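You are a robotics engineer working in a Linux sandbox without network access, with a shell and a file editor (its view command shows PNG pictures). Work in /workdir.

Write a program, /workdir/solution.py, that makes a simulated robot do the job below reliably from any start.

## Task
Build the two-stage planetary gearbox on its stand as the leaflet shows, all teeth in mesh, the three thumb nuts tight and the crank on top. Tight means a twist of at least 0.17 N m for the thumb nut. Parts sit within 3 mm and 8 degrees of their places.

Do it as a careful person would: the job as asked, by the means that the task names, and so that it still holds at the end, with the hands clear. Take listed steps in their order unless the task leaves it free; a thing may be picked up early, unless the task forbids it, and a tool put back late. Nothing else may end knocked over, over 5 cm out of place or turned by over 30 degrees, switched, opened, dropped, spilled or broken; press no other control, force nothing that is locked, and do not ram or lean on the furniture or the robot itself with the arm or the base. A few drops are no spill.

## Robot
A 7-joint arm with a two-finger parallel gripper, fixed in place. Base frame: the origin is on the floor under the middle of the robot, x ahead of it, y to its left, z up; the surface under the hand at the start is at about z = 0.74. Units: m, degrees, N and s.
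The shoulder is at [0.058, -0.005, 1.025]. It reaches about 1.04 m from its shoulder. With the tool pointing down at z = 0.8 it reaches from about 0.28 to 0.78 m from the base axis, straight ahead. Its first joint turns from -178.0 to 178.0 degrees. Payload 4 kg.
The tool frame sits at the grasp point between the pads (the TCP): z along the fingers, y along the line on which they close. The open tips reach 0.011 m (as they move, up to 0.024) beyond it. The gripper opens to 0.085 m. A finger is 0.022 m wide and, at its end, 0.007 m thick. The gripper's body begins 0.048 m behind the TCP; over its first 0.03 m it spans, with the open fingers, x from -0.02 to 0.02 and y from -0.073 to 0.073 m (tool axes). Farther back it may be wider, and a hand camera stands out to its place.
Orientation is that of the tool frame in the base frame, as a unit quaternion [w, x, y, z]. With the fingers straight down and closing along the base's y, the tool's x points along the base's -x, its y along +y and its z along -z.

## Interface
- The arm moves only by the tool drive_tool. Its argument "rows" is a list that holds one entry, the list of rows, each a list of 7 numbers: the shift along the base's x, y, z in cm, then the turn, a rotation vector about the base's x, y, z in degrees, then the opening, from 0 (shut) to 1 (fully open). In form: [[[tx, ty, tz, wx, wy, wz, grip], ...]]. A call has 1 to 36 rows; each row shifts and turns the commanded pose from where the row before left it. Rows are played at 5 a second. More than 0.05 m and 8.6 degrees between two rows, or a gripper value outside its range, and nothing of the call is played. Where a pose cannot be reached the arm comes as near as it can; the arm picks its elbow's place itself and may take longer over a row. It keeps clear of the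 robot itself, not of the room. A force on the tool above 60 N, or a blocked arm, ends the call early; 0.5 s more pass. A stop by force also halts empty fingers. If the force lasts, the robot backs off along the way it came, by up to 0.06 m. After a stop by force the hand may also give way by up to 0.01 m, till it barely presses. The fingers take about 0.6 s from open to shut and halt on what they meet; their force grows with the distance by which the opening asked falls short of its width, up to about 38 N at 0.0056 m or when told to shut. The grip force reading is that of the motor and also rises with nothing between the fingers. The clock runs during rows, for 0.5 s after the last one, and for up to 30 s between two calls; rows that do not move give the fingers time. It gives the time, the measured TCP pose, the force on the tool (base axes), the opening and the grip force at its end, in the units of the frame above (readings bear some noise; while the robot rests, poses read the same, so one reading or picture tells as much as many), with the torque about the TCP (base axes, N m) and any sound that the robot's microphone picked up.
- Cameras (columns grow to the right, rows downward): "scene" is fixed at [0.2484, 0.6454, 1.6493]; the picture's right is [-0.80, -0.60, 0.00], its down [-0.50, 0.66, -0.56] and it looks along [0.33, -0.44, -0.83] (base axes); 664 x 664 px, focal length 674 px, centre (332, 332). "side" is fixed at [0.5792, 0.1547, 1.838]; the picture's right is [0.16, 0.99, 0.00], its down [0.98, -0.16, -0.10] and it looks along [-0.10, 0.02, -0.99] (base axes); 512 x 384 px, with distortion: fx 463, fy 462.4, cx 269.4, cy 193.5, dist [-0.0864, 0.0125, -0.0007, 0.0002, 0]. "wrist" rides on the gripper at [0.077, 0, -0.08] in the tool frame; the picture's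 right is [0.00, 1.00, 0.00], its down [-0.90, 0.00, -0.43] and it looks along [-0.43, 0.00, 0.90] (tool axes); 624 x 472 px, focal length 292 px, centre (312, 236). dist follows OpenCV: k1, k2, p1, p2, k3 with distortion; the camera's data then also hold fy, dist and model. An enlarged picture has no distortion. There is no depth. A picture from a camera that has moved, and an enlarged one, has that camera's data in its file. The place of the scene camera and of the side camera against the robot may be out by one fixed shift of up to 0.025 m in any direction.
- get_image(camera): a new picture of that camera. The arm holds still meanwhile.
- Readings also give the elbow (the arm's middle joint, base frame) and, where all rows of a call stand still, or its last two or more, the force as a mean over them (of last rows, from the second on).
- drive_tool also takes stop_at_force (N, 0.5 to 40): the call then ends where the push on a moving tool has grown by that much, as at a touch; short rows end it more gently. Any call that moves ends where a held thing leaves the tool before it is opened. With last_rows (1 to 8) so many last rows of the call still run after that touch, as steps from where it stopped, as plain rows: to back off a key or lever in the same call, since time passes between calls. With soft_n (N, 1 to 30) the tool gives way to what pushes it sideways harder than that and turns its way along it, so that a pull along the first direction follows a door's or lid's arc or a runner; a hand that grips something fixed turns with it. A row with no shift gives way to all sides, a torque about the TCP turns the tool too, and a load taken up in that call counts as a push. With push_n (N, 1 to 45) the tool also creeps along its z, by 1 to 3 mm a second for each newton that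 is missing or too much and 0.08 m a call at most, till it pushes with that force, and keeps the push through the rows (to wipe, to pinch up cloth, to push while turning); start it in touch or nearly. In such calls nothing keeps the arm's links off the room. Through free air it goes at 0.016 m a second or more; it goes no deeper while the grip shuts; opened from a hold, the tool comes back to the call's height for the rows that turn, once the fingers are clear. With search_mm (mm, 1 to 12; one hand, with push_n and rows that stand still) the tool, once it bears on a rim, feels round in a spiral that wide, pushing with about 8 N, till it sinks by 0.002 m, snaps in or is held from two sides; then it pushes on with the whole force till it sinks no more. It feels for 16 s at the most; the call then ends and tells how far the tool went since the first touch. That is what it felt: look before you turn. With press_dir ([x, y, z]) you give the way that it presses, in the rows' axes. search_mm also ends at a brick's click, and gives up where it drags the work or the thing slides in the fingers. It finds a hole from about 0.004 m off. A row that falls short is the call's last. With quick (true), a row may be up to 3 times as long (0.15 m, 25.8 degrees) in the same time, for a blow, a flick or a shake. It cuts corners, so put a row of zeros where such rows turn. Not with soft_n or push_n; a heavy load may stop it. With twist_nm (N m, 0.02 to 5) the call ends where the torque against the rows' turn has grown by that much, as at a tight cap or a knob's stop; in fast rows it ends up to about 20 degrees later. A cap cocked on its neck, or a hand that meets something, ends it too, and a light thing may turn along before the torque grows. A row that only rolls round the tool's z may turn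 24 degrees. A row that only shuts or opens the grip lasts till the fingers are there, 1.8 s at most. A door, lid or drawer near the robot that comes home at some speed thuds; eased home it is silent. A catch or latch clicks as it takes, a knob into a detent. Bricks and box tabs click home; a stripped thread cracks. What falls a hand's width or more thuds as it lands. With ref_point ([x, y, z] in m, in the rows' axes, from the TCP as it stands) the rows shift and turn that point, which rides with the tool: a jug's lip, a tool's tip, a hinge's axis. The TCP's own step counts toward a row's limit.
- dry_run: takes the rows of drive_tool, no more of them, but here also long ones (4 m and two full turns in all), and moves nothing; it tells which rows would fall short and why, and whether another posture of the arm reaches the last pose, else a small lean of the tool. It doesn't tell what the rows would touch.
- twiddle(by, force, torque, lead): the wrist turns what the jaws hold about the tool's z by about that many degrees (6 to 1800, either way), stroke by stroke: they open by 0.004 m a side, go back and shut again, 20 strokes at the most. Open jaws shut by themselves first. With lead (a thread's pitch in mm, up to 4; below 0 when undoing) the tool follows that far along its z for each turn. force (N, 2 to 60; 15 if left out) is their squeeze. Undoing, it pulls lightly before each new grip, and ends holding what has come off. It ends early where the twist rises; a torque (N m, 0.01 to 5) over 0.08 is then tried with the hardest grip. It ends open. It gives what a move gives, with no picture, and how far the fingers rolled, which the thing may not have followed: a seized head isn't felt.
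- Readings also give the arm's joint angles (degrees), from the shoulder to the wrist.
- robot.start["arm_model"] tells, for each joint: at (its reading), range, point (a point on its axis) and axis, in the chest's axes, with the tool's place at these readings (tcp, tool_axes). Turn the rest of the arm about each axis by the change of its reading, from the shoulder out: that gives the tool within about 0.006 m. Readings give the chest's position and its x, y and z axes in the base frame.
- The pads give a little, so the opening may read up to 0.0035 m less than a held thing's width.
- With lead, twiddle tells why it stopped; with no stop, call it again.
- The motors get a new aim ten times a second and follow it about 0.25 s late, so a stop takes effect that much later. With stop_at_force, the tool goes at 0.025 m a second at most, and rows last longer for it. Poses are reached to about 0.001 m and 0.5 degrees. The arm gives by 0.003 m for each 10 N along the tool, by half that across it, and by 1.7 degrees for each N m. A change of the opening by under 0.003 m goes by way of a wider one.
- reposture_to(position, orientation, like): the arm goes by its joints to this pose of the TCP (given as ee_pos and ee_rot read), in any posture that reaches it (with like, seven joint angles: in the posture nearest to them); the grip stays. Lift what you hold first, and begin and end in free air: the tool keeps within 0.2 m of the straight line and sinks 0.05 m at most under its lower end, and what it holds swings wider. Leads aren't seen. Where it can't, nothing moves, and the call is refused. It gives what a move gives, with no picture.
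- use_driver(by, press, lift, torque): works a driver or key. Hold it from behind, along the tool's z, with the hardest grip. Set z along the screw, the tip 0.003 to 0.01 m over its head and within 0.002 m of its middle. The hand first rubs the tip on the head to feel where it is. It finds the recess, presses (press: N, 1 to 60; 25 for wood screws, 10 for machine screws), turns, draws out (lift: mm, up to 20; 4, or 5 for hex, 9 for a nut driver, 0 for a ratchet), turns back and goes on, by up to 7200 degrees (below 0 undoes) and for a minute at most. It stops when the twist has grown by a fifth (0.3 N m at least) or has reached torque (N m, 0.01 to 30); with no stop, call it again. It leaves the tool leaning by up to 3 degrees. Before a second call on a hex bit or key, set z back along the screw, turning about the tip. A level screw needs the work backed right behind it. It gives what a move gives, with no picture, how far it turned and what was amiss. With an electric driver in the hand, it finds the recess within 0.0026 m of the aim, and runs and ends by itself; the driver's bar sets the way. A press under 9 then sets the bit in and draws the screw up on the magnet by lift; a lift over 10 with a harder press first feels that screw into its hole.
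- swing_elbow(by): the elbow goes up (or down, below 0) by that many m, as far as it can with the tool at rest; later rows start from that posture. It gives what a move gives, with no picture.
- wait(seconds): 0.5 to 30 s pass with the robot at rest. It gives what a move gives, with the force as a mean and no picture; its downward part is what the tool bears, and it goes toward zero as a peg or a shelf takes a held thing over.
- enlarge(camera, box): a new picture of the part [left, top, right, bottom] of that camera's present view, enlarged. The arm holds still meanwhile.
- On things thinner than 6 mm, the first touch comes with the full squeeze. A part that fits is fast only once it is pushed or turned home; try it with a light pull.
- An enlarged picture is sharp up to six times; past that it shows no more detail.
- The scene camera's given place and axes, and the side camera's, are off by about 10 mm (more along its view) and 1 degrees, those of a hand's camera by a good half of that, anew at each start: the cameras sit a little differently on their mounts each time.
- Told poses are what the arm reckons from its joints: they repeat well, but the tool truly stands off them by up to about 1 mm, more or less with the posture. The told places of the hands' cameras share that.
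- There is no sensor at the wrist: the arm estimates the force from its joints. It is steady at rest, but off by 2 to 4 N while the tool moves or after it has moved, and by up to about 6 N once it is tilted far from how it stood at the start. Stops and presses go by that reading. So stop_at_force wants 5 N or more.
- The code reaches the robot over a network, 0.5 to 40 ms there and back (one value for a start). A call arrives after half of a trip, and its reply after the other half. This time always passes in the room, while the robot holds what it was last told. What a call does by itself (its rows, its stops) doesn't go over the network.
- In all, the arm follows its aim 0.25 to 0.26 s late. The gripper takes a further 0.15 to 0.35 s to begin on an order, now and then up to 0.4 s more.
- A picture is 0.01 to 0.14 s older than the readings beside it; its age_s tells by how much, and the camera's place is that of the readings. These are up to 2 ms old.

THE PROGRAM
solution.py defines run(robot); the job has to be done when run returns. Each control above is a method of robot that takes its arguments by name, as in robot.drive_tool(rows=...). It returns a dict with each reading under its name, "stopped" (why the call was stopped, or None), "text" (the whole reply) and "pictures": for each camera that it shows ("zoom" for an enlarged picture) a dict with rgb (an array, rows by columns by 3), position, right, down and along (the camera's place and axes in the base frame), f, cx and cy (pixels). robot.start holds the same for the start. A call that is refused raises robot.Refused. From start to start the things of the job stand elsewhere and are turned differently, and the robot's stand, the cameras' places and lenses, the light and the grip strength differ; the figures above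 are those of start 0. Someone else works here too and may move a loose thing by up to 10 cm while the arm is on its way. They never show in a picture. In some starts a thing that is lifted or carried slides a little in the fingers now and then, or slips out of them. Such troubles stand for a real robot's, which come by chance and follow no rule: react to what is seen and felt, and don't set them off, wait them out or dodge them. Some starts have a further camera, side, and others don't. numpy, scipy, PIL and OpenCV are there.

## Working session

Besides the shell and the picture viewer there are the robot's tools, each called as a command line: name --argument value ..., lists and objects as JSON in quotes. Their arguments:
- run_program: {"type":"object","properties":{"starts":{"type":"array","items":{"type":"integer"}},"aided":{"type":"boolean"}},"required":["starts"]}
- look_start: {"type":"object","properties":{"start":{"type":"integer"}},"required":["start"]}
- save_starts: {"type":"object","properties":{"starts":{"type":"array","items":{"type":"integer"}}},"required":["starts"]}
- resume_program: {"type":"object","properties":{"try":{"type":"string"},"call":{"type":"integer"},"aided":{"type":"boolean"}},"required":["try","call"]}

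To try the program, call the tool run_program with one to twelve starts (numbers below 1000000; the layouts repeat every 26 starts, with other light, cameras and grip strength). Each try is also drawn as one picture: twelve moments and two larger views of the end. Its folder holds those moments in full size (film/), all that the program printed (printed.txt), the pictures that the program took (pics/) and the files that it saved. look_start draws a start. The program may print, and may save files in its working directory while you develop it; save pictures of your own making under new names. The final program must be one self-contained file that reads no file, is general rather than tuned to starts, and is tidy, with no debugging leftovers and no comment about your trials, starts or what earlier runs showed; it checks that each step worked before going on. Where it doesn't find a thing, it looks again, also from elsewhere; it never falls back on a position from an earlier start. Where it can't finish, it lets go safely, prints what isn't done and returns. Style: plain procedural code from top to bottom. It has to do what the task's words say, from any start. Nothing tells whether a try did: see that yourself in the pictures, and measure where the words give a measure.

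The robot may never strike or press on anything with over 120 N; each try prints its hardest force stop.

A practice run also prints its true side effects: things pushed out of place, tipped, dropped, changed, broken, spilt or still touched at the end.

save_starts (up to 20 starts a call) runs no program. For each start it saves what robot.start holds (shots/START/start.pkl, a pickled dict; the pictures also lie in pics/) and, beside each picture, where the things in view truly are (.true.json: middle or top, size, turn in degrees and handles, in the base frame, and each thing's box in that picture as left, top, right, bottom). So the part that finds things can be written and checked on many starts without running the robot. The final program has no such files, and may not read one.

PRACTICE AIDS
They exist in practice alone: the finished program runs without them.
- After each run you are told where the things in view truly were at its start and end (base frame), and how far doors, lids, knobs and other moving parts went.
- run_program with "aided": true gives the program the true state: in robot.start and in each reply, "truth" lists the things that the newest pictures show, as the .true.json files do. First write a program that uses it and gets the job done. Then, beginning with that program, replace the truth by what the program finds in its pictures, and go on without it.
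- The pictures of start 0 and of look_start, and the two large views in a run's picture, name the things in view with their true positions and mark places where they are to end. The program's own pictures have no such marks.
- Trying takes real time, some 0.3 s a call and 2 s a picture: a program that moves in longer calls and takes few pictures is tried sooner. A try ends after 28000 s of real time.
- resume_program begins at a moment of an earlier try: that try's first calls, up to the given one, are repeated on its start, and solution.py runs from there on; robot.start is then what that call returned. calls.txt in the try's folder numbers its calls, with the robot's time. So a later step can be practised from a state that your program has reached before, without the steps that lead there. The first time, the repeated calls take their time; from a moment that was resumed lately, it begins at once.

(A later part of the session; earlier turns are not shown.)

```bash
cd /workdir && cat src/c_motion.py
```

```text
# ---------------------------------------------------------------- the arm

def call(control, **arguments):
    try:
        reply = getattr(arm["robot"], control)(**arguments)
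    except arm["robot"].Refused as refusal:
        print("The robot refused", control, "-", refusal)
        return {"stopped": "refused"}
    dev_call(control, arguments, reply)  # DEV
    if "ee_pos" in reply:
        arm["reading"] = reply
    return reply


def hand():
    w, x, y, z = arm["reading"]["ee_rot"]
    return np.array(arm["reading"]["ee_pos"]) * 1000, Rotation.from_quat([x, y, z, w]).as_matrix() @ TOOL_TO_HAND


def width():
    return arm["reading"]["width"] * 1000


def in_hand():
    """The held part, if any, as a list of things with their present pose."""
    return [dict(arm["held"], pose=chain(hand(), arm["held"]["pose"]))] if arm["held"] else []


def finger_tip(gap):
    """How far the finger tips reach past the TCP: they swing on links as they open."""
    return 57.5 * np.sqrt(1 - ((gap / 2 - 5.5) / 57.5) ** 2) - 33.3


def pad_corners(gap):
    """The corners of the finger tips, in the hand frame."""
    return np.array([(x, y * (gap / 2 + 7), -finger_tip(gap)) for x in (-11, 11) for y in (-1, 1)])


def start_arm(robot):
    start = robot.start
    arm.update(robot=robot, reading=start, opening=1.0, mount=pose(), held=None)
    joints = np.array(start["arm_model"]["point"]) * 1000
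    arm["shoulder"] = np.array(start["chest position"]) * 1000 + [joints[0, 0], joints[0, 1], joints[1, 2]]
    arm["links"] = np.linalg.norm([joints[3] - joints[1], joints[5] - joints[3],
                                   np.array(start["arm_model"]["tcp"]) * 1000 - joints[5]], axis=1)
    arm["aim"] = hand()
    arm["lens"] = make_view(start["pictures"]["wrist"])
    arm["camera"] = chain(inverse(hand()), arm["lens"]["pose"])


def wrist_offset(where):
    return where[0] + arm["links"][2] * where[1][:, 2] - arm["shoulder"]


def roll(where):
    """About the angle of the last joint: 0 with the camera on the side away from the robot."""
    return wrap(heading(where[1]) - bearing(wrist_offset(where)))


def highest_elbow(where):
    upper, fore, _ = arm["links"]
    distance, line = np.linalg.norm(wrist_offset(where)), unit(wrist_offset(where))
    along = min(upper, (distance ** 2 + upper ** 2 - fore ** 2) / (2 * distance))
    return arm["shoulder"] + along * line + np.sqrt(upper ** 2 - along ** 2) * unit(UP - line[2] * line)


def in_reach(where, spare=12.0, most_roll=180.0):
    """Whether the arm gets to a pose with its elbow up and its wrist bent the usual way."""
    wrist = wrist_offset(where)
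    if not 280 < np.linalg.norm(wrist) < arm["links"][:2].sum() - spare or np.hypot(*wrist[:2]) < 215:
        return False
    forearm = unit(arm["shoulder"] + wrist - highest_elbow(where))
    bend = np.cross(where[1][:, 2], forearm)
    return bool(forearm @ where[1][:, 2] < np.cos(np.radians(72)) and bend @ unit(np.cross(UP, wrist)) > 0.08
                and abs(bearing((bend @ where[1])[[1, 0]])) <= most_roll)


def usable(where, spare=12.0):
    return in_reach(where, spare, 160) and abs(roll(where)) < 155


def blend(a, b, shares, roll_a=None):
    """Poses between a and b, turning the way round that the last joint allows."""
    turn_a = bearing(wrist_offset(a)) + (roll(a) if roll_a is None else roll_a)
    turn_b = bearing(wrist_offset(b)) + roll(b)
    lean_a, lean_b = lean(a[1]), lean(b[1])
    return [(a[0] + s * (b[0] - a[0]),
             rotation(lean_a + s * (lean_b - lean_a)) @ rot_z(turn_a + s * (turn_b - turn_a))) for s in shares]


def present_roll():
    joint = arm["reading"]["joint angles"][6]
    return joint + wrap(roll(hand()) - joint)


def play(track, **options):
    """Takes the hand through the poses, five a second; tells why it didn't get there, if it didn't."""
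    for first in range(0, len(track), 36):
        poses = [arm["aim"]] + track[first:first + 36]
        rows = [[float(v) for v in (*(b[0] - a[0]) / 10, *turn_between(a[1], b[1]), arm["opening"])]
                for a, b in zip(poses, poses[1:])]
        stopped = call("drive_tool", rows=[rows], **options)["stopped"]
        # The hand rests a little off its aim; part of that lasts, and part is chance.
        off = np.r_[hand()[0] - poses[-1][0], turn_between(poses[-1][1], hand()[1])]
        stopped = stopped or (np.linalg.norm(off) > 6 and "fell short")
        arm["aim"] = nudged(poses[-1], off * (1 if stopped else 0.4))
        if stopped:
            return stopped
    return None


def move(target, stride=40.0, rest=1, swing=7.5, **options):
    """Moves the hand in a straight line, easing in and out; stride and swing limit each step."""
    track = blend(arm["aim"], target, np.linspace(0, 1, 9), present_roll())
    turn = sum(np.linalg.norm(turn_between(a[1], b[1])) for a, b in zip(track, track[1:]))
    count = int(max(np.linalg.norm(target[0] - arm["aim"][0]) / stride, turn / swing)) + 1
    shares = np.r_[np.arange(count) + 0.5, count] / count if count > 1 else [1]
    return play(blend(arm["aim"], target, shares, present_roll()) + [target] * rest, **options)


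def slide(shift, stride=12.0, **options):
    """Shifts the hand without turning it."""
    count = int(np.linalg.norm(shift) / stride) + 1
    return play([shifted(arm["aim"], share * shift) for share in np.r_[np.arange(count) + 0.5, count] / count], **options)


def set_fingers(gap):
    arm["opening"] = float(np.clip(gap / 85, 0, 1))
    play([arm["aim"]] * 3)


def camera_at(where):
    return dict(arm["lens"], pose=chain(where, arm["camera"], arm["mount"]))


def finger_depths(view, gap):
    """For each pixel, the depth from which on the fingers hide things."""
    depths = np.full(view["rgb"].shape[:2], np.inf, np.float32)
    view = seen_from(hand(), view)
    tip = -finger_tip(gap)
    for x, inner, outer, low, high in ((11.5, 0, 7.5, -0.5, 38), (8, 6, 14, 6, 40), (14, 0, 36, 36, 60),
                                       (20, -4, 62, 56, 75)):
        for side in (-1, 1):
            for level in np.arange(low, high, 4.0):
                box = np.array([(a, side * (gap / 2 + b), tip + c)
                                for a in (-x, x) for b in (inner, outer) for c in (level, min(high, level + 4))])
                depth = ((box - view["pose"][0]) @ view["pose"][1][:, 2]).min()
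                outline = cv2.convexHull(np.int32(np.clip(project(view, box), -9999, 9999)))
                cv2.fillConvexPoly(depths, outline, float(depth))
    return depths


def look(point=None, size=None):
    """A picture of the hand camera: all of it, or the part about size wide around a point."""
    if point is None:
        picture = call("get_image", camera="wrist")["pictures"]["wrist"]
    else:
        camera = camera_at(hand())
        full = np.array(camera["rgb"].shape[1::-1])
        depth = (point - camera["pose"][0]) @ camera["pose"][1][:, 2]
        half = full / 2 * np.clip(size * camera["f"] / depth / full[1], 1 / 6, 1)
        middle = np.clip(project(camera, point), half, full - half)
        box = [int(round(v)) for v in (*(middle - half), *(middle + half))]
        picture = call("enlarge", camera="wrist", box=box)["pictures"]["zoom"]
    view = make_view(picture)
    view["told"] = view["pose"]
    view["pose"] = chain(view["told"], arm["mount"])
    view["fingers"] = finger_depths(view, width())
    dev_view(view, picture)  # DEV
    return view


# ---------------------------------------------------------------- keeping clear

def hand_spheres(gap):
    """Spheres (x, y, z, radius) that cover the fingers, the cameras and the wrist."""
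    tip, half = -finger_tip(gap), gap / 2
    finger = [(x, half + 3.5, tip + h, 3.8) for x in (-7.5, -2.5, 2.5, 7.5) for h in (3.5, 9)]
    finger += [(x, half + 6.5, tip + h, 7) for x in (-5, 5) for h in (16, 26)]
    finger += [(x, half + 9, tip + 40, 11) for x in (-5, 5)]
    finger += [(0, half + 22, tip + 53, 14), (0, 48, 50, 19), (0, 53, 68, 21), (60, 28, 165, 30)]
    middle = [(0, 0, 75, 30), (0, 0, 110, 45), (83, 0, 93, 31), (-60, 0, 130, 35),
              (0, 0, 170, 48), (0, 0, 240, 48), (0, 0, 310, 55)]
    return np.array(finger + [(x, -y, z, r) for x, y, z, r in finger] + middle, float)


def obstacles(skip=None):
    """A search tree of points on the stand, the leaflet, the parts and the back of the table."""
    things = [p for p in cell["loose"] + cell["built"] if p is not skip]
    clouds = [apply(p["pose"], models[p["kind"]]["cloud"]) for p in things]
    clouds.append(apply(cell["stand"], models["stand"]["cloud"]))
    slant, across = (g.ravel() for g in np.meshgrid(np.linspace(0, 1, 40), np.linspace(-212, 212, 55)))
    clouds.append(apply(cell["leaflet"], np.c_[150 * slant, across, 262 * slant]))
    depths = [apply(inverse(cell["stand"]), p["pose"][0])[0] for p in cell["loose"]]
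    back = max([235.0] + [d + 45 for d in depths])
    x, y, h = (g.ravel() for g in np.meshgrid([0, 25, 50], np.arange(-700, 500, 15), np.linspace(0, 1, 9)))
    clouds.append(apply(cell["stand"], np.c_[back + x, y, TABLE + h * np.where(y < -500, 250, 110)]))
    return cKDTree(np.concatenate(clouds))


def clearance(tree, poses, gap, load=None):
    """The least room that the hand, and a part held in it, have at any of the poses."""
    spheres = hand_spheres(gap)
    if load is not None:
        points = apply(load["pose"], models[load["kind"]]["cloud"])
        points = points[::max(1, len(points) // 120)]
        spheres = np.r_[spheres, np.c_[points, np.full(len(points), 2.0)]]
    centres = np.array([apply(p, spheres[:, :3]) for p in poses])
    room = np.minimum(tree.query(centres, distance_upper_bound=110)[0], 110) - spheres[:, 3]
    above_table = centres[..., 2] - spheres[:, 3] - table_level()
    return float(min(room.min(), above_table[:, spheres[:, 3] > 10].min()))


def table_level():
    return cell["stand"][0][2] + TABLE


def routes(start, goal):
    """Ways from start to goal, from the straight one to those higher up and farther from the leaflet."""
    yield [goal]
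    for rise in (0, 40, 80, 130):
        level = max(start[0][2], goal[0][2]) + rise
        for limit in (np.inf, 20, -70):
            for first, last in ((0, 1), (0, 0.6), (0.4, 1), (0.3, 0.7)):
                vias = []
                for share, R in ((first, start[1]), (last, goal[1])):
                    point = apply(inverse(cell["stand"]), start[0] + share * (goal[0] - start[0]))
                    point = apply(cell["stand"], [min(point[0], limit), point[1], point[2]])
                    vias.append((np.array([point[0], point[1], level]), R))
                yield vias + [goal]


def resume_posture():
    """Takes the arm high above the work, and there back to its usual posture."""
    direction = bearing(cell["stand"][0] - arm["shoulder"])
    home = chain(pose(*arm["shoulder"][:2], table_level() + 400, direction), pose(380))
    slide(max(0, table_level() + 220 - hand()[0][2]) * UP, 30)
    move((home[0], rot_z(heading(hand()[1]))), 30)
    x, y, z, w = Rotation.from_matrix(turned(home, present_roll() / 2)[1] @ TOOL_TO_HAND).as_quat()
    log("POSTURE from", arm["reading"]["joint angles"], hand()[0])  # DEV
    if hand()[0][2] > table_level() + 330:
        call("reposture_to", position=[float(v) for v in home[0] / 1000], orientation=[float(v) for v in (w, x, y, z)],
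             like=[direction, 10, 0, 85, 0, 85, present_roll() / 2])
        arm["aim"] = hand()
    log("POSTURE to", arm["reading"]["joint angles"], hand()[0])  # DEV


def travel(goal):
    """Takes the hand to a pose in free air, with the elbow up; tells why it didn't get there, if it didn't."""
    joints = arm["reading"]["joint angles"]
    if abs(joints[0]) > 150 or joints[1] < -15 or joints[5] < -5:
        resume_posture()
    elif arm["reading"]["elbow"][2] * 1000 < highest_elbow(hand())[2] - 80:
        log("ELBOW from", joints, arm["reading"]["elbow"], highest_elbow(hand()))  # DEV
        call("swing_elbow", by=0.3)
        log("ELBOW to", arm["reading"]["joint angles"], arm["reading"]["elbow"], hand()[0] - arm["aim"][0])  # DEV
    stopped = follow_route(goal)
    if stopped and "reach" in stopped:
        resume_posture()
        stopped = follow_route(goal)
    return stopped


def follow_route(goal):
    """Takes the hand to a pose by the first route with room enough."""
    tree, start = obstacles(), hand()
    gap, load = max(width(), 85 * arm["opening"]), arm["held"]
    wanted = min(18, clearance(tree, [start, goal], gap, load) - 1)
    best = (-np.inf, [goal])
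    for route in routes(start, goal):
        track, first_roll = [], present_roll()
        for a, b in zip([start] + route, route):
            count = int(np.linalg.norm(b[0] - a[0]) / 15 + abs(roll(b) - first_roll) / 10) + 2
            track += blend(a, b, np.linspace(0, 1, count)[1:], first_roll)
            first_roll = roll(b)
        room = clearance(tree, track, gap, load)
        if not all(in_reach(p, 4) for p in track[2:]):
            room = min(room, wanted) - 15
        if room > best[0]:
            best = (room, route)
        if room >= wanted:
            break
    log("travel", len(best[1]), "room", round(best[0], 1), "wanted", round(wanted, 1))  # DEV
    for where in best[1]:
        here = hand()
        if where is goal or np.linalg.norm(where[0] - here[0]) + np.linalg.norm(turn_between(here[1], where[1])) > 3:
            stopped = move(where, 30 if load else 45, rest=1 if where is goal else 0)
            if stopped:
                return stopped
    return None


def aim_camera(point, distance, yaw, tilt, slant=10.0):
    """The hand pose that has the point on the camera ray which runs at slant to the fingers."""
    R = pose(yaw=yaw, pitch=-tilt)[1]
    ray = rotation([0, slant, 0]) @ -UP
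    return point - R @ (arm["camera"][0] + distance * ray), R


def viewpoint(point, distance, yaw=None, tilts=(0, 10, 20, 30, 40, 50), slant=10.0):
    """A free hand pose from which the camera sees the point, as near to the given yaw as may be."""
    yaw = heading(hand()[1]) if yaw is None else yaw
    tree = obstacles()
    options = []
    for rank, tilt in enumerate(tilts):
        for turn in np.arange(-180, 180, 20):
            where = aim_camera(point, distance, yaw + turn, tilt, slant)
            if usable(where):
                options.append((25 * rank + abs(turn) / 2, len(options), where))
    for _, _, where in sorted(options):
        if clearance(tree, [where], width(), arm["held"]) > 20:
            return where
    return None
```

```bash
cd /workdir && cat src/d_find.py src/e_stray.py
```

```text
# ---------------------------------------------------------------- finding the stand

def find_disc(view, level):
    """Where a picture shows the stand's solid blue disc, or None."""
    grid = np.stack(np.meshgrid(np.arange(-200, 1000, 2.0), np.arange(-900, 900, 2.0), [level]), axis=-1)[:, :, 0]
    pixels = project(view, grid)
    red, green, blue = np.moveaxis(sample(view["rgb"], pixels), 2, 0)
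    mask = (blue > 1.4 * red + 10) & (blue > 1.3 * green) & in_picture(view, pixels)
    radius = 2 * np.hypot(*np.mgrid[-25:26, -25:26])
    kernel = 1.0 * (radius < 38) - ((radius > 43) & (radius < 50))
    score = cv2.filter2D(np.float32(mask), -1, kernel / (radius < 38).sum())
    return grid[np.unravel_index(score.argmax(), score.shape)] if score.max() > 0.62 else None


def stand_sightings(level):
    """Rough places of the stand: from the first pictures, then from looks around the table."""
    for name in ("scene", "wrist", "side"):
        if name in arm["robot"].start["pictures"]:
            yield find_disc(make_view(arm["robot"].start["pictures"][name]), level)
    for direction in (0, 40, -40):
        move(chain(pose(yaw=direction), pose(450, 0, level + 320, pitch=-20)), rest=2)
        yield find_disc(look(), level)


def find_stand():
    """Sets a first pose of the stand, from a picture taken right above it."""
    level = 740 - TABLE
    for place in stand_sightings(level):
        if place is None:
            continue
        outward = bearing(place - arm["shoulder"])
        move(aim_camera(place, 340, outward + np.sign(present_roll()) * 70, 0), rest=2)
        view = look(place, 290)
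        place = find_disc(view, level)
        if place is not None:
            score, where = locate(view, "stand", pose(*place, outward), 10, 60, slack=(9, 9, 9, 0.5, 0.5, 9))
            dev_fit("stand", view, "stand", where, score)  # DEV
            if score > 0.45:
                cell["stand"] = pose(*where[0], heading(where[1]))
                cell["leaflet"] = chain(cell["stand"], pose(115, -20, TABLE))
                return True
    return False


def calibrate():
    """Looks at the stand from many sides, to find both its pose and how the camera sits on the hand."""
    first = cell["stand"]
    outward = bearing(first[0] - arm["shoulder"])
    side = np.sign(present_roll())
    views, matches, found = [], [], np.zeros(10)

    def solved(x):
        return nudged(pose(), x[:6]), nudged(first, np.r_[x[6:9], 0, 0, x[9]])

    def mounted(view, x):
        return dict(view, pose=chain(view["told"], solved(x)[0]))

    def errors(x):
        return np.concatenate([edge_errors(mounted(v, x), solved(x)[1], m) for v, m in zip(views, matches)])

    def solve(x):
        weights = np.concatenate([m["weights"] for m in matches]) * 0.05
        for scale in (30, 5, 1):
            x = robust_fit(errors, weights, x, [6] * 3 + [0.7] * 3 + [20] * 3 + [3], scale)
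        arm["mount"], cell["stand"] = solved(x)
        return x

    for turn, tilt, distance in ((140, 0, 240), (80, -25, 240), (70, 25, 250), (0, 0, 230), (0, 30, 260),
                                 (-70, 25, 250), (-80, -25, 240), (-140, 0, 240)):
        target = cell["stand"][0] + 15 * UP
        where = viewpoint(target, distance, outward + side * turn, (tilt, tilt / 2, 0), 14)
        if where is None or travel(where):
            continue
        view = look(target, 185)
        doubt = 14 if len(views) < 4 else 5
        score, seen = locate(view, "stand", cell["stand"], doubt, 1, slack=(9, 9, 9, 1, 1, 3), rise=doubt / 2)
        dev_fit("cal", view, "stand", seen, score)  # DEV
        if score > 0.6:
            views.append(view)
            matches.append(match_edges(view, "stand", seen, 1.5))
            found = solve(found)
    log("calibration", found, "median", np.median(np.abs(errors(found))), cell["stand"][0], heading(cell["stand"][1]))  # DEV
    return len(views) >= 5 and np.median(np.abs(errors(found))) < 1.0


def find_leaflet():
    """Finds where the leaflet stands, for the hand to keep clear of it."""
    guess = chain(cell["stand"], pose(122, -25, TABLE))
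    for turn in (0, 40, -40):
        where = viewpoint(guess[0], 400, heading(guess[1]) + turn, (30, 20, 40))
        if where is not None and not travel(where):
            view = look()
            score, seen = locate(view, "leaflet", guess, 48, 5, slack=(9, 9, 1, 0.2, 2, 3))
            dev_fit("leaflet", view, "leaflet", seen, score)  # DEV
            if score > 0.5:
                cell["leaflet"] = seen
                return


# ---------------------------------------------------------------- finding the parts

NEEDED = {"carrier": 2, "ring": 2, "planet": 6, "sun": 2, "spacer": 3, "nut": 3, "crank": 1}
COLOUR = {"carrier": "white", "ring": "blue", "planet": "red", "sun": "yellow", "spacer": "dark",
          "nut": "yellow", "crank": "orange"}
# The radii between which an upright part shows its colour, and the least share that it fills there.
PATCHES = {"blue": (46, 57, 0.4), "orange": (0, 36, 0.15), "red": (0, 15, 0.3), "yellow": (0, 13, 0.3),
           "white": (8, 30, 0.15), "dark": (0, 8, 0.33)}


def on_plate(points):
    x, y, _ = np.moveaxis(apply(inverse(cell["stand"]), points), -1, 0)
    return (np.abs(x - 1) < 91) & (np.abs(y) < 105)


def on_table(points):
    x, y, _ = np.moveaxis(apply(inverse(cell["stand"]), points), -1, 0)
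    return (np.abs(x) < 330) & (np.abs(y) < 600)


def ground_level(point):
    return cell["stand"][0][2] - 4.7 if on_plate(point) else table_level()


def body(thing):
    return apply(thing["pose"], models[thing["kind"]]["cloud"])


def fixed_things():
    return cell["built"] + [{"kind": "stand", "pose": cell["stand"]}]


def forget(part):
    cell["loose"] = [p for p in cell["loose"] if p is not part]


def count(kind):
    return sum(p["kind"] == kind for p in cell["loose"] + cell["built"] + in_hand())


def cover(view, clouds, margin):
    """The pixels that clouds of points cover, with a margin in mm."""
    mask = np.zeros(view["rgb"].shape[:2], np.uint8)
    for points in clouds:
        radius = int(np.ceil((margin + 1) * pixels_per_mm(view, points.mean(axis=0))))
        for pixel in np.clip(project(view, points), -9999, 9999):
            cv2.circle(mask, (int(pixel[0]), int(pixel[1])), radius, 1, -1)
    return mask


def taken_up(view, clouds):
    """The pixels that show the fingers, the leaflet or the given clouds."""
    mask = np.float32(np.isfinite(view["fingers"]) | cover(view, clouds, 1.5))
    card = apply(cell["leaflet"], [(150 * h, y, 262 * h) for h in (0, 0.3, 1) for y in (-212, 212)])
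    card = card[(card - view["pose"][0]) @ view["pose"][1][:, 2] > 20]
    if len(card) > 2:
        cv2.fillConvexPoly(mask, cv2.convexHull(np.int32(np.clip(project(view, card), -9999, 9999))), 1.0)
    return mask


def colour_masks(rgb, scale):
    """Where each colour shows in a picture with scale pixels to the mm, in which the table is plain grey."""
    def disc(size):
        return cv2.getStructuringElement(cv2.MORPH_ELLIPSE, (int(size * scale / 2) * 2 + 1,) * 2)

    hue, saturation, value = np.moveaxis(cv2.cvtColor(np.float32(rgb), cv2.COLOR_RGB2HSV), -1, 0)
    hue, coloured = wrap(hue), (saturation > 0.3) & (value > 0.2)
    plain = cv2.dilate(np.uint8(coloured & (value > 0.3)), disc(7)) == 0
    return {"blue": coloured & (np.abs(hue + 130) < 25) & (saturation > 0.42),
            "red": coloured & (np.abs(hue + 3) < 13), "orange": coloured & (np.abs(hue - 17) < 8),
            "yellow": coloured & (np.abs(hue - 47) < 20),
            "white": ~coloured & (value > 1.17 * cv2.morphologyEx(value, cv2.MORPH_OPEN, disc(31))),
            "dark": plain & (value < 0.68 * np.minimum(1.1, cv2.morphologyEx(value, cv2.MORPH_CLOSE, disc(31))))}


def colour_maps(view):
    """A map of the table in steps of 1 mm, and for each colour where the picture shows it unexplained."""
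    corners = back_project(view, np.array([[0, 0], [624, 0], [0, 472], [624, 472]]), table_level())
    corners = np.clip(corners[:, :2], view["pose"][0][:2] - 400, view["pose"][0][:2] + 400)
    x, y = (np.arange(low, high) for low, high in zip(corners.min(axis=0), corners.max(axis=0)))
    grid = np.stack(np.meshgrid(x, y, [table_level() + 9]), axis=-1)[:, :, 0]
    grid[on_plate(grid), 2] = cell["stand"][0][2] + 4
    pixels = project(view, grid)
    shown = in_picture(view, pixels) & on_table(grid)
    shown &= sample(taken_up(view, map(body, cell["loose"] + cell["built"] + in_hand())), pixels) < 0.5
    rgb, table = sample(view["rgb"], pixels), shown & ~on_plate(grid)
    if table.sum() > 20000 or "grey" not in cell:
        cell["grey"] = np.median(rgb[table], axis=0)
    return grid, {colour: np.float32(mask & shown) for colour, mask in colour_masks(rgb / cell["grey"], 1).items()}


def well_seen(view, part, others=()):
    return in_sight(view, body(part), others).mean() > 0.9


def spot_parts(view):
    """The upright parts that a picture shows beside the known ones."""
    grid, maps = colour_maps(view)
    pixels, found = project(view, grid), []
    for colour, (inner, outer, share) in PATCHES.items():
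        radius = np.hypot(*np.mgrid[-outer - 12:outer + 13, -outer - 12:outer + 13])
        inside, outside = (radius >= inner) & (radius <= outer), np.abs(radius - outer - 9) < 3
        kernel = np.float32(inside / inside.sum() - (colour in ("white", "dark")) * outside / outside.sum())
        for _ in range(10):
            filled = cv2.filter2D(maps[colour], -1, kernel, borderType=cv2.BORDER_CONSTANT)
            filled = cv2.GaussianBlur(filled, (0, 0), 2)
            if filled.max() < share:
                break
            place = grid[np.unravel_index(filled.argmax(), filled.shape)]
            maps[colour][np.linalg.norm(grid - place, axis=-1) < outer + 4] = 0
            if on_plate(place):
                continue
            guess = pose(place[0], place[1], table_level())
            fits = [(*locate(view, kind, guess, 16 if outer > 20 else 8, 180), kind)
                    for kind in COLOUR if COLOUR[kind] == colour]
            # A sun's hub passes for a nut, and many a dark spot nearly passes for a spacer.
            score, where, kind = next((fit for fit in fits if fit[0] > 0.5), fits[0])
            dev_fit("spot", view, kind, where, score, quiet=True)  # DEV
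            part = {"kind": kind, "pose": pose(*where[0][:2], table_level(), heading(where[1]))}
            if score > (0.82 if kind == "spacer" else 0.66) and well_seen(view, part):
                found.append(part)
                taken = sample(cover(view, [body(part)], 2), pixels) > 0
                for mask in maps.values():
                    mask[taken] = 0
    return found


def note_parts(view):
    """Brings the list of loose parts up to date with a picture."""
    for part in cell["loose"]:
        if well_seen(view, part, fixed_things() + in_hand()):
            if refine([view], part["kind"], part["pose"], (3, 3, 1, 0.2, 0.2, 5), 3)[0] < 0.45:
                log("GONE", part["kind"], part["pose"][0])  # DEV
                forget(part)
    for part in spot_parts(view):
        cell["loose"] = [p for p in cell["loose"] if np.linalg.norm(p["pose"][0] - part["pose"][0]) > 12] + [part]


def look_over(point, turn=0.0):
    """Notes the upright parts around a point of the table; gives the picture, or None."""
    where = viewpoint(point, 330, heading(cell["stand"][1]) + turn, (10, 20, 30, 40, 50), 12)
    if where is None or travel(where):
        return None
    view = look(point, 290)
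    note_parts(view)
    return view


def survey_points():
    """Points all over the table, in three rounds, each with a turn of the camera."""
    rounds = ((0, ((20, -170), (110, -350), (-120, -340), (-120, -110), (-120, 110), (-120, 330), (110, 330), (20, 170))),
              (70, ((160, 250), (0, 430), (-90, 220), (-150, 0), (0, 0), (-90, -220), (0, -470), (160, -260))),
              (-70, ((170, -450), (0, -280), (-180, -480), (-200, -200), (-200, 200), (-180, 450), (0, 280), (170, 450))))
    return [(apply(cell["stand"], [x, y, TABLE]), turn) for turn, points in rounds for x, y in points]


def survey():
    """Looks over the table, and again from elsewhere, until all parts are found."""
    for point, turn in survey_points():
        if any(count(kind) < needed for kind, needed in NEEDED.items()):
            look_over(point, turn)


# ---------------------------------------------------------------- finding a part that has fallen

# The angles by which a part may be tipped over when it lies on level ground.
RESTS = {"planet": (0, 90, 135, 180), "sun": (0, 90, 120, 180), "spacer": (0, 90), "nut": (0, 90, 180),
         "carrier": (0, 90, 180), "ring": (0,), "crank": (0,)}


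def stain(view, kind):
    """Where a picture shows a kind's colour, and where a known thing of that colour is in the way."""
    colour, scale = COLOUR[kind], pixels_per_mm(view, back_project(view, [312, 236], table_level()))
    small = cv2.resize(view["rgb"], None, fx=min(1, 1.5 / scale), fy=min(1, 1.5 / scale), interpolation=cv2.INTER_AREA)
    mask = cv2.resize(np.float32(colour_masks(small / cell["grey"], min(scale, 1.5))[colour]), view["rgb"].shape[1::-1])
    clouds = [body(p) for p in cell["loose"] + cell["built"] if COLOUR[p["kind"]] == colour]
    x, y, z = models["stand"]["cloud"].T
    alike = {"blue": (z > -4) & (z < 9), "dark": (z > 9) | (np.abs(x) > 86) | (np.abs(y) > 101),
             "white": (z > 9) | (x < -65)}
    if colour in alike:
        clouds.append(apply(cell["stand"], models["stand"]["cloud"][alike[colour]]))
    taken = taken_up(view, clouds)
    return mask * (1 - taken), taken


def stain_places(view, kind):
    """Points just above the ground behind the largest stains of a kind's colour."""
    mask, places = stain(view, kind)[0], []
    size = 0.4 * models[kind]["span"] * pixels_per_mm(view, back_project(view, [312, 236], table_level()))
    for _ in range(5):
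        filled = cv2.GaussianBlur(mask, (0, 0), size, borderType=cv2.BORDER_CONSTANT)
        pixel = np.unravel_index(filled.argmax(), filled.shape)[::-1]
        place = back_project(view, pixel, cell["stand"][0][2] + 15)
        if not on_plate(place):
            place = back_project(view, pixel, table_level() + 10)
        if filled.max() > 0.12 and on_table(place):
            places.append(place)
        cv2.circle(mask, tuple(map(int, pixel)), int(4 * size), 0, -1)
    return places


def stain_middle(views, masks, kind, point):
    """The middle of the space near a point that all pictures show in the part's colour."""
    span = models[kind]["span"]
    across, heights = spread(span + 30, 3), np.arange(table_level(), table_level() + 115, 3)
    space = np.stack(np.meshgrid(point[0] + across, point[1] + across, heights), axis=-1)
    filled = np.float32(~buried(space, 0))
    for view, mask in zip(views, masks):
        filled *= sample(mask, project(view, space).reshape(len(across), -1, 2)).reshape(filled.shape)
    middle = space[np.unravel_index(gaussian_filter(filled, span / 7, mode="constant").argmax(), filled.shape)]
    for reach in (2, 1.5, 1.2):
        weights = filled ** 2 * (np.linalg.norm(space - middle, axis=-1) < reach * span)
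        middle = (space * weights[..., None]).sum(axis=(0, 1, 2)) / max(weights.sum(), 1e-30)
    return middle


def buried(points, depth):
    """Which points lie at least so deep in the table, the stand or a built part."""
    inside = points[..., 2] < table_level() - depth
    for thing in fixed_things():
        if np.linalg.norm(points.reshape(-1, 3)[0] - thing["pose"][0]) < 250:
            inside |= within(models[thing["kind"]], apply(inverse(thing["pose"]), points), depth)
    return inside


def attitudes(kind, tilts, step):
    """Orientations spread over all the ways in which a part may be tipped by these angles."""
    spins = [0] if kind == "spacer" else np.arange(0, {"sun": 30}.get(kind, SYMMETRY[kind]), step)
    return [rotation(rot_z(way)[:, 0] * tilt) @ rot_z(spin) for tilt in tilts for spin in spins
            for way in np.linspace(0, 360, max(1, round(24 * np.sin(np.radians(tilt)))), endpoint=False)]


def colour_fits(views, masks, kind, middles, turns):
    """For many poses, how well the part would lie in its colour and clear of other things."""
    cloud = models[kind]["cloud"] - models[kind]["middle"]
    points = middles[:, None] + cloud[np.linspace(0, len(cloud) - 1, 90).astype(int)] @ turns.transpose(0, 2, 1)
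    fills = [sample(mask, project(view, points)).mean(axis=1) for view, mask in zip(views, masks)]
    return np.mean(fills, axis=0) - 2 * buried(points, 2).mean(axis=1)


def coloured_poses(views, masks, kind, middle):
    """The poses about a middle that suit the part's colour best, each improved by trial."""
    model, chance = models[kind], np.random.default_rng(0)
    turns = np.array(attitudes(kind, range(0, 91 if kind in EITHER_WAY_UP else 181, 15), 7.5))
    middles = np.tile(middle, (len(turns), 1))
    fits = colour_fits(views, masks, kind, middles, turns)
    for size in np.geomspace(model["span"] / 7, 0.7, 40):
        trials = (middles + chance.normal(0, size, middles.shape),
                  rotation(chance.normal(0, min(2.5, 40 * size / model["span"]), middles.shape)) @ turns)
        new = colour_fits(views, masks, kind, *trials)
        better = new > fits
        middles[better], turns[better], fits[better] = trials[0][better], trials[1][better], new[better]
        best = np.argsort(-fits)[:max(250, int(0.9 * len(fits)))]
        middles, turns, fits = middles[best], turns[best], fits[best]
    return [(p - R @ model["middle"], R) for p, R in zip(middles, turns)]


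def lying_poses(kind, middle):
    """The poses in which a part may lie on level ground with its middle over a point."""
    model = models[kind]
    return [(np.r_[(middle - R @ model["middle"])[:2], ground_level(middle) - (model["cloud"] @ R[2]).min()], R)
            for R in attitudes(kind, RESTS[kind], min(7.5, 150 / model["span"]))]


def likeness(view, kind, place):
    """How well one picture suits a part that lies on level ground at about this place."""
    mask, cloud = cv2.GaussianBlur(stain(view, kind)[0], (0, 0), 1.5), models[kind]["cloud"][None]
    poses = rank_poses([view], kind, lying_poses(kind, place), shift_grid(1.5, 12, 12), 1.5, most=100)[:5]
    fits = [refine([view], kind, where, (9, 9, 3, 9, 9, 15), 3) for where in poses]
    return max(score * sample(mask, project(view, apply(where, cloud))).mean() for score, where in fits)


def fit_any_way(views, kind, point, seeds):
    """The score and the pose of a part that lies near a point in any way."""
    others, masks, fits = fixed_things(), [], []
    for view in views:
        # What is hidden may or may not have the colour.
        mask, taken = stain(view, kind)
        hidden = np.maximum(taken, cover(view, map(body, cell["built"]), 0))
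        masks.append(cv2.GaussianBlur(np.maximum(mask, 0.3 * hidden + 0.05), (0, 0), 1.2 * pixels_per_mm(view, point)))
    middle = stain_middle(views, masks, kind, point)
    guesses = list(seeds)
    for poses, shifts in ((lying_poses(kind, middle), shift_grid(1.5, 7.5, 7.5)),
                          (coloured_poses(views, masks, kind, middle), shift_grid(1.5, 3, 3, 3))):
        poses = rank_poses(views, kind, poses, shifts, 1.5, most=100)[:25]
        guesses += rank_poses(views, kind, poses, shift_grid(1, 2, 2, 2), 1, others)[:5]
    for where in guesses:
        for reach in (4, 2):
            score, where = refine(views, kind, where, (9, 9, 9, 15, 15, 15), reach, others)
        fill = colour_fits(views, masks, kind, apply(where, [models[kind]["middle"]]), where[1][None])[0]
        sunk = buried(apply(where, models[kind]["cloud"]), 2).mean()
        log("      option", score, fill, sunk, apply(inverse(cell["stand"]), where[0]), where[1][:, 2])  # DEV
        fits.append((score * min(1, 0.6 + fill) - 2 * sunk, where))
    score, where = max(fits, key=lambda fit: fit[0])
    return score, hexagon_checked(views, where) if kind == "sun" else right_way_up(kind, where)


def right_way_up(kind, where):
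    """The same pose with z upward, for a part that is the same either way up."""
    if kind in EITHER_WAY_UP and where[1][2, 2] < 0:
        return chain(where, (models[kind]["height"] * UP, rotation([180, 0, 0])))
    return where


def examine(kind, point, seeds):
    """Looks at a point from several sides, and notes the part that lies there; tells whether it found a new one."""
    views, outward, side = [], bearing(point - arm["shoulder"]), np.copysign(1, present_roll())
    for turn, tilts in ((100, (0, 10, 20, 35)), (0, (0, 10, 20, 35)), (0, (40, 50, 30)), (-100, (0, 10, 20, 35))):
        where = viewpoint(point, 240, outward + side * turn, tilts, 22)
        if where is not None and not travel(where):
            views.append(look(point, 2 * models[kind]["span"] + 90))
    if len(views) < 2:
        return False
    dev_examine(views, kind, point, seeds)  # DEV
    score, where = fit_any_way(views, kind, point, seeds)
    for view in views:  # DEV
        dev_fit("stray", view, kind, where, score, fixed_things(), silent=True)  # DEV
    log("STRAY", kind, score, apply(inverse(cell["stand"]), where[0]), "tipped", tipped(where[1]))  # DEV
    known = [p["pose"][0] for p in cell["loose"] + cell["built"] if p["kind"] == kind]
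    if score < 0.55 or any(np.linalg.norm(place - where[0]) < 5 for place in known):
        return False
    if tipped(where[1]) < 4 and abs(where[0][2] - ground_level(where[0])) < 2:
        where = pose(*where[0][:2], ground_level(where[0]), heading(where[1]))
    cell["loose"].append({"kind": kind, "pose": where})
    return True


def sightings(kind, point, turn):
    """Looks over a point; gives the places where a part may lie, as (likeness, place, poses to try)."""
    known = list(cell["loose"])
    view = look_over(point, turn)
    places = [(likeness(view, kind, place), place, []) for place in stain_places(view, kind)] if view else []
    for part in cell["loose"]:
        if part["kind"] == kind and not any(part is other for other in known):
            places.append((1.0, body(part).mean(axis=0), [part["pose"]]))
            forget(part)
    log("   sightings", [(round(float(p[0]), 2), apply(inverse(cell["stand"]), p[1])[:2].round()) for p in places])  # DEV
    return places


def search(kind, near, seeds):
    """Looks for a part that has fallen or been moved: first near a point, then all over the table."""
    arm["opening"] = 1.0
    wanted, places, tried = min(count(kind) + 1, NEEDED[kind]), [(0.45, seed[0], []) for seed in seeds[:1]], []
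    near = np.array([near[0], near[1], ground_level(near)])
    # After each look, the likely places are examined, and so many of the doubtful ones.
    looks = [(near, 0, 2), (near, 100, 3)] + [(point, turn, 0) for point, turn in survey_points()] + [(near, -100, 15)]
    for point, turn, doubtful in looks if count(kind) < wanted else looks[:2]:
        places = sorted(places + sightings(kind, point, turn), key=lambda entry: -entry[0])
        while places and (places[0][0] > 0.5 or doubtful > 0):
            _, place, poses = places.pop(0)
            if sum(np.linalg.norm(place - p) < 25 for p in tried) < 2:
                tried.append(place)
                doubtful -= 1
                poses += [seed for seed in seeds if np.linalg.norm(seed[0] - place) < 70]
                if examine(kind, place, poses) and count(kind) >= wanted:
                    return True
    return False
```

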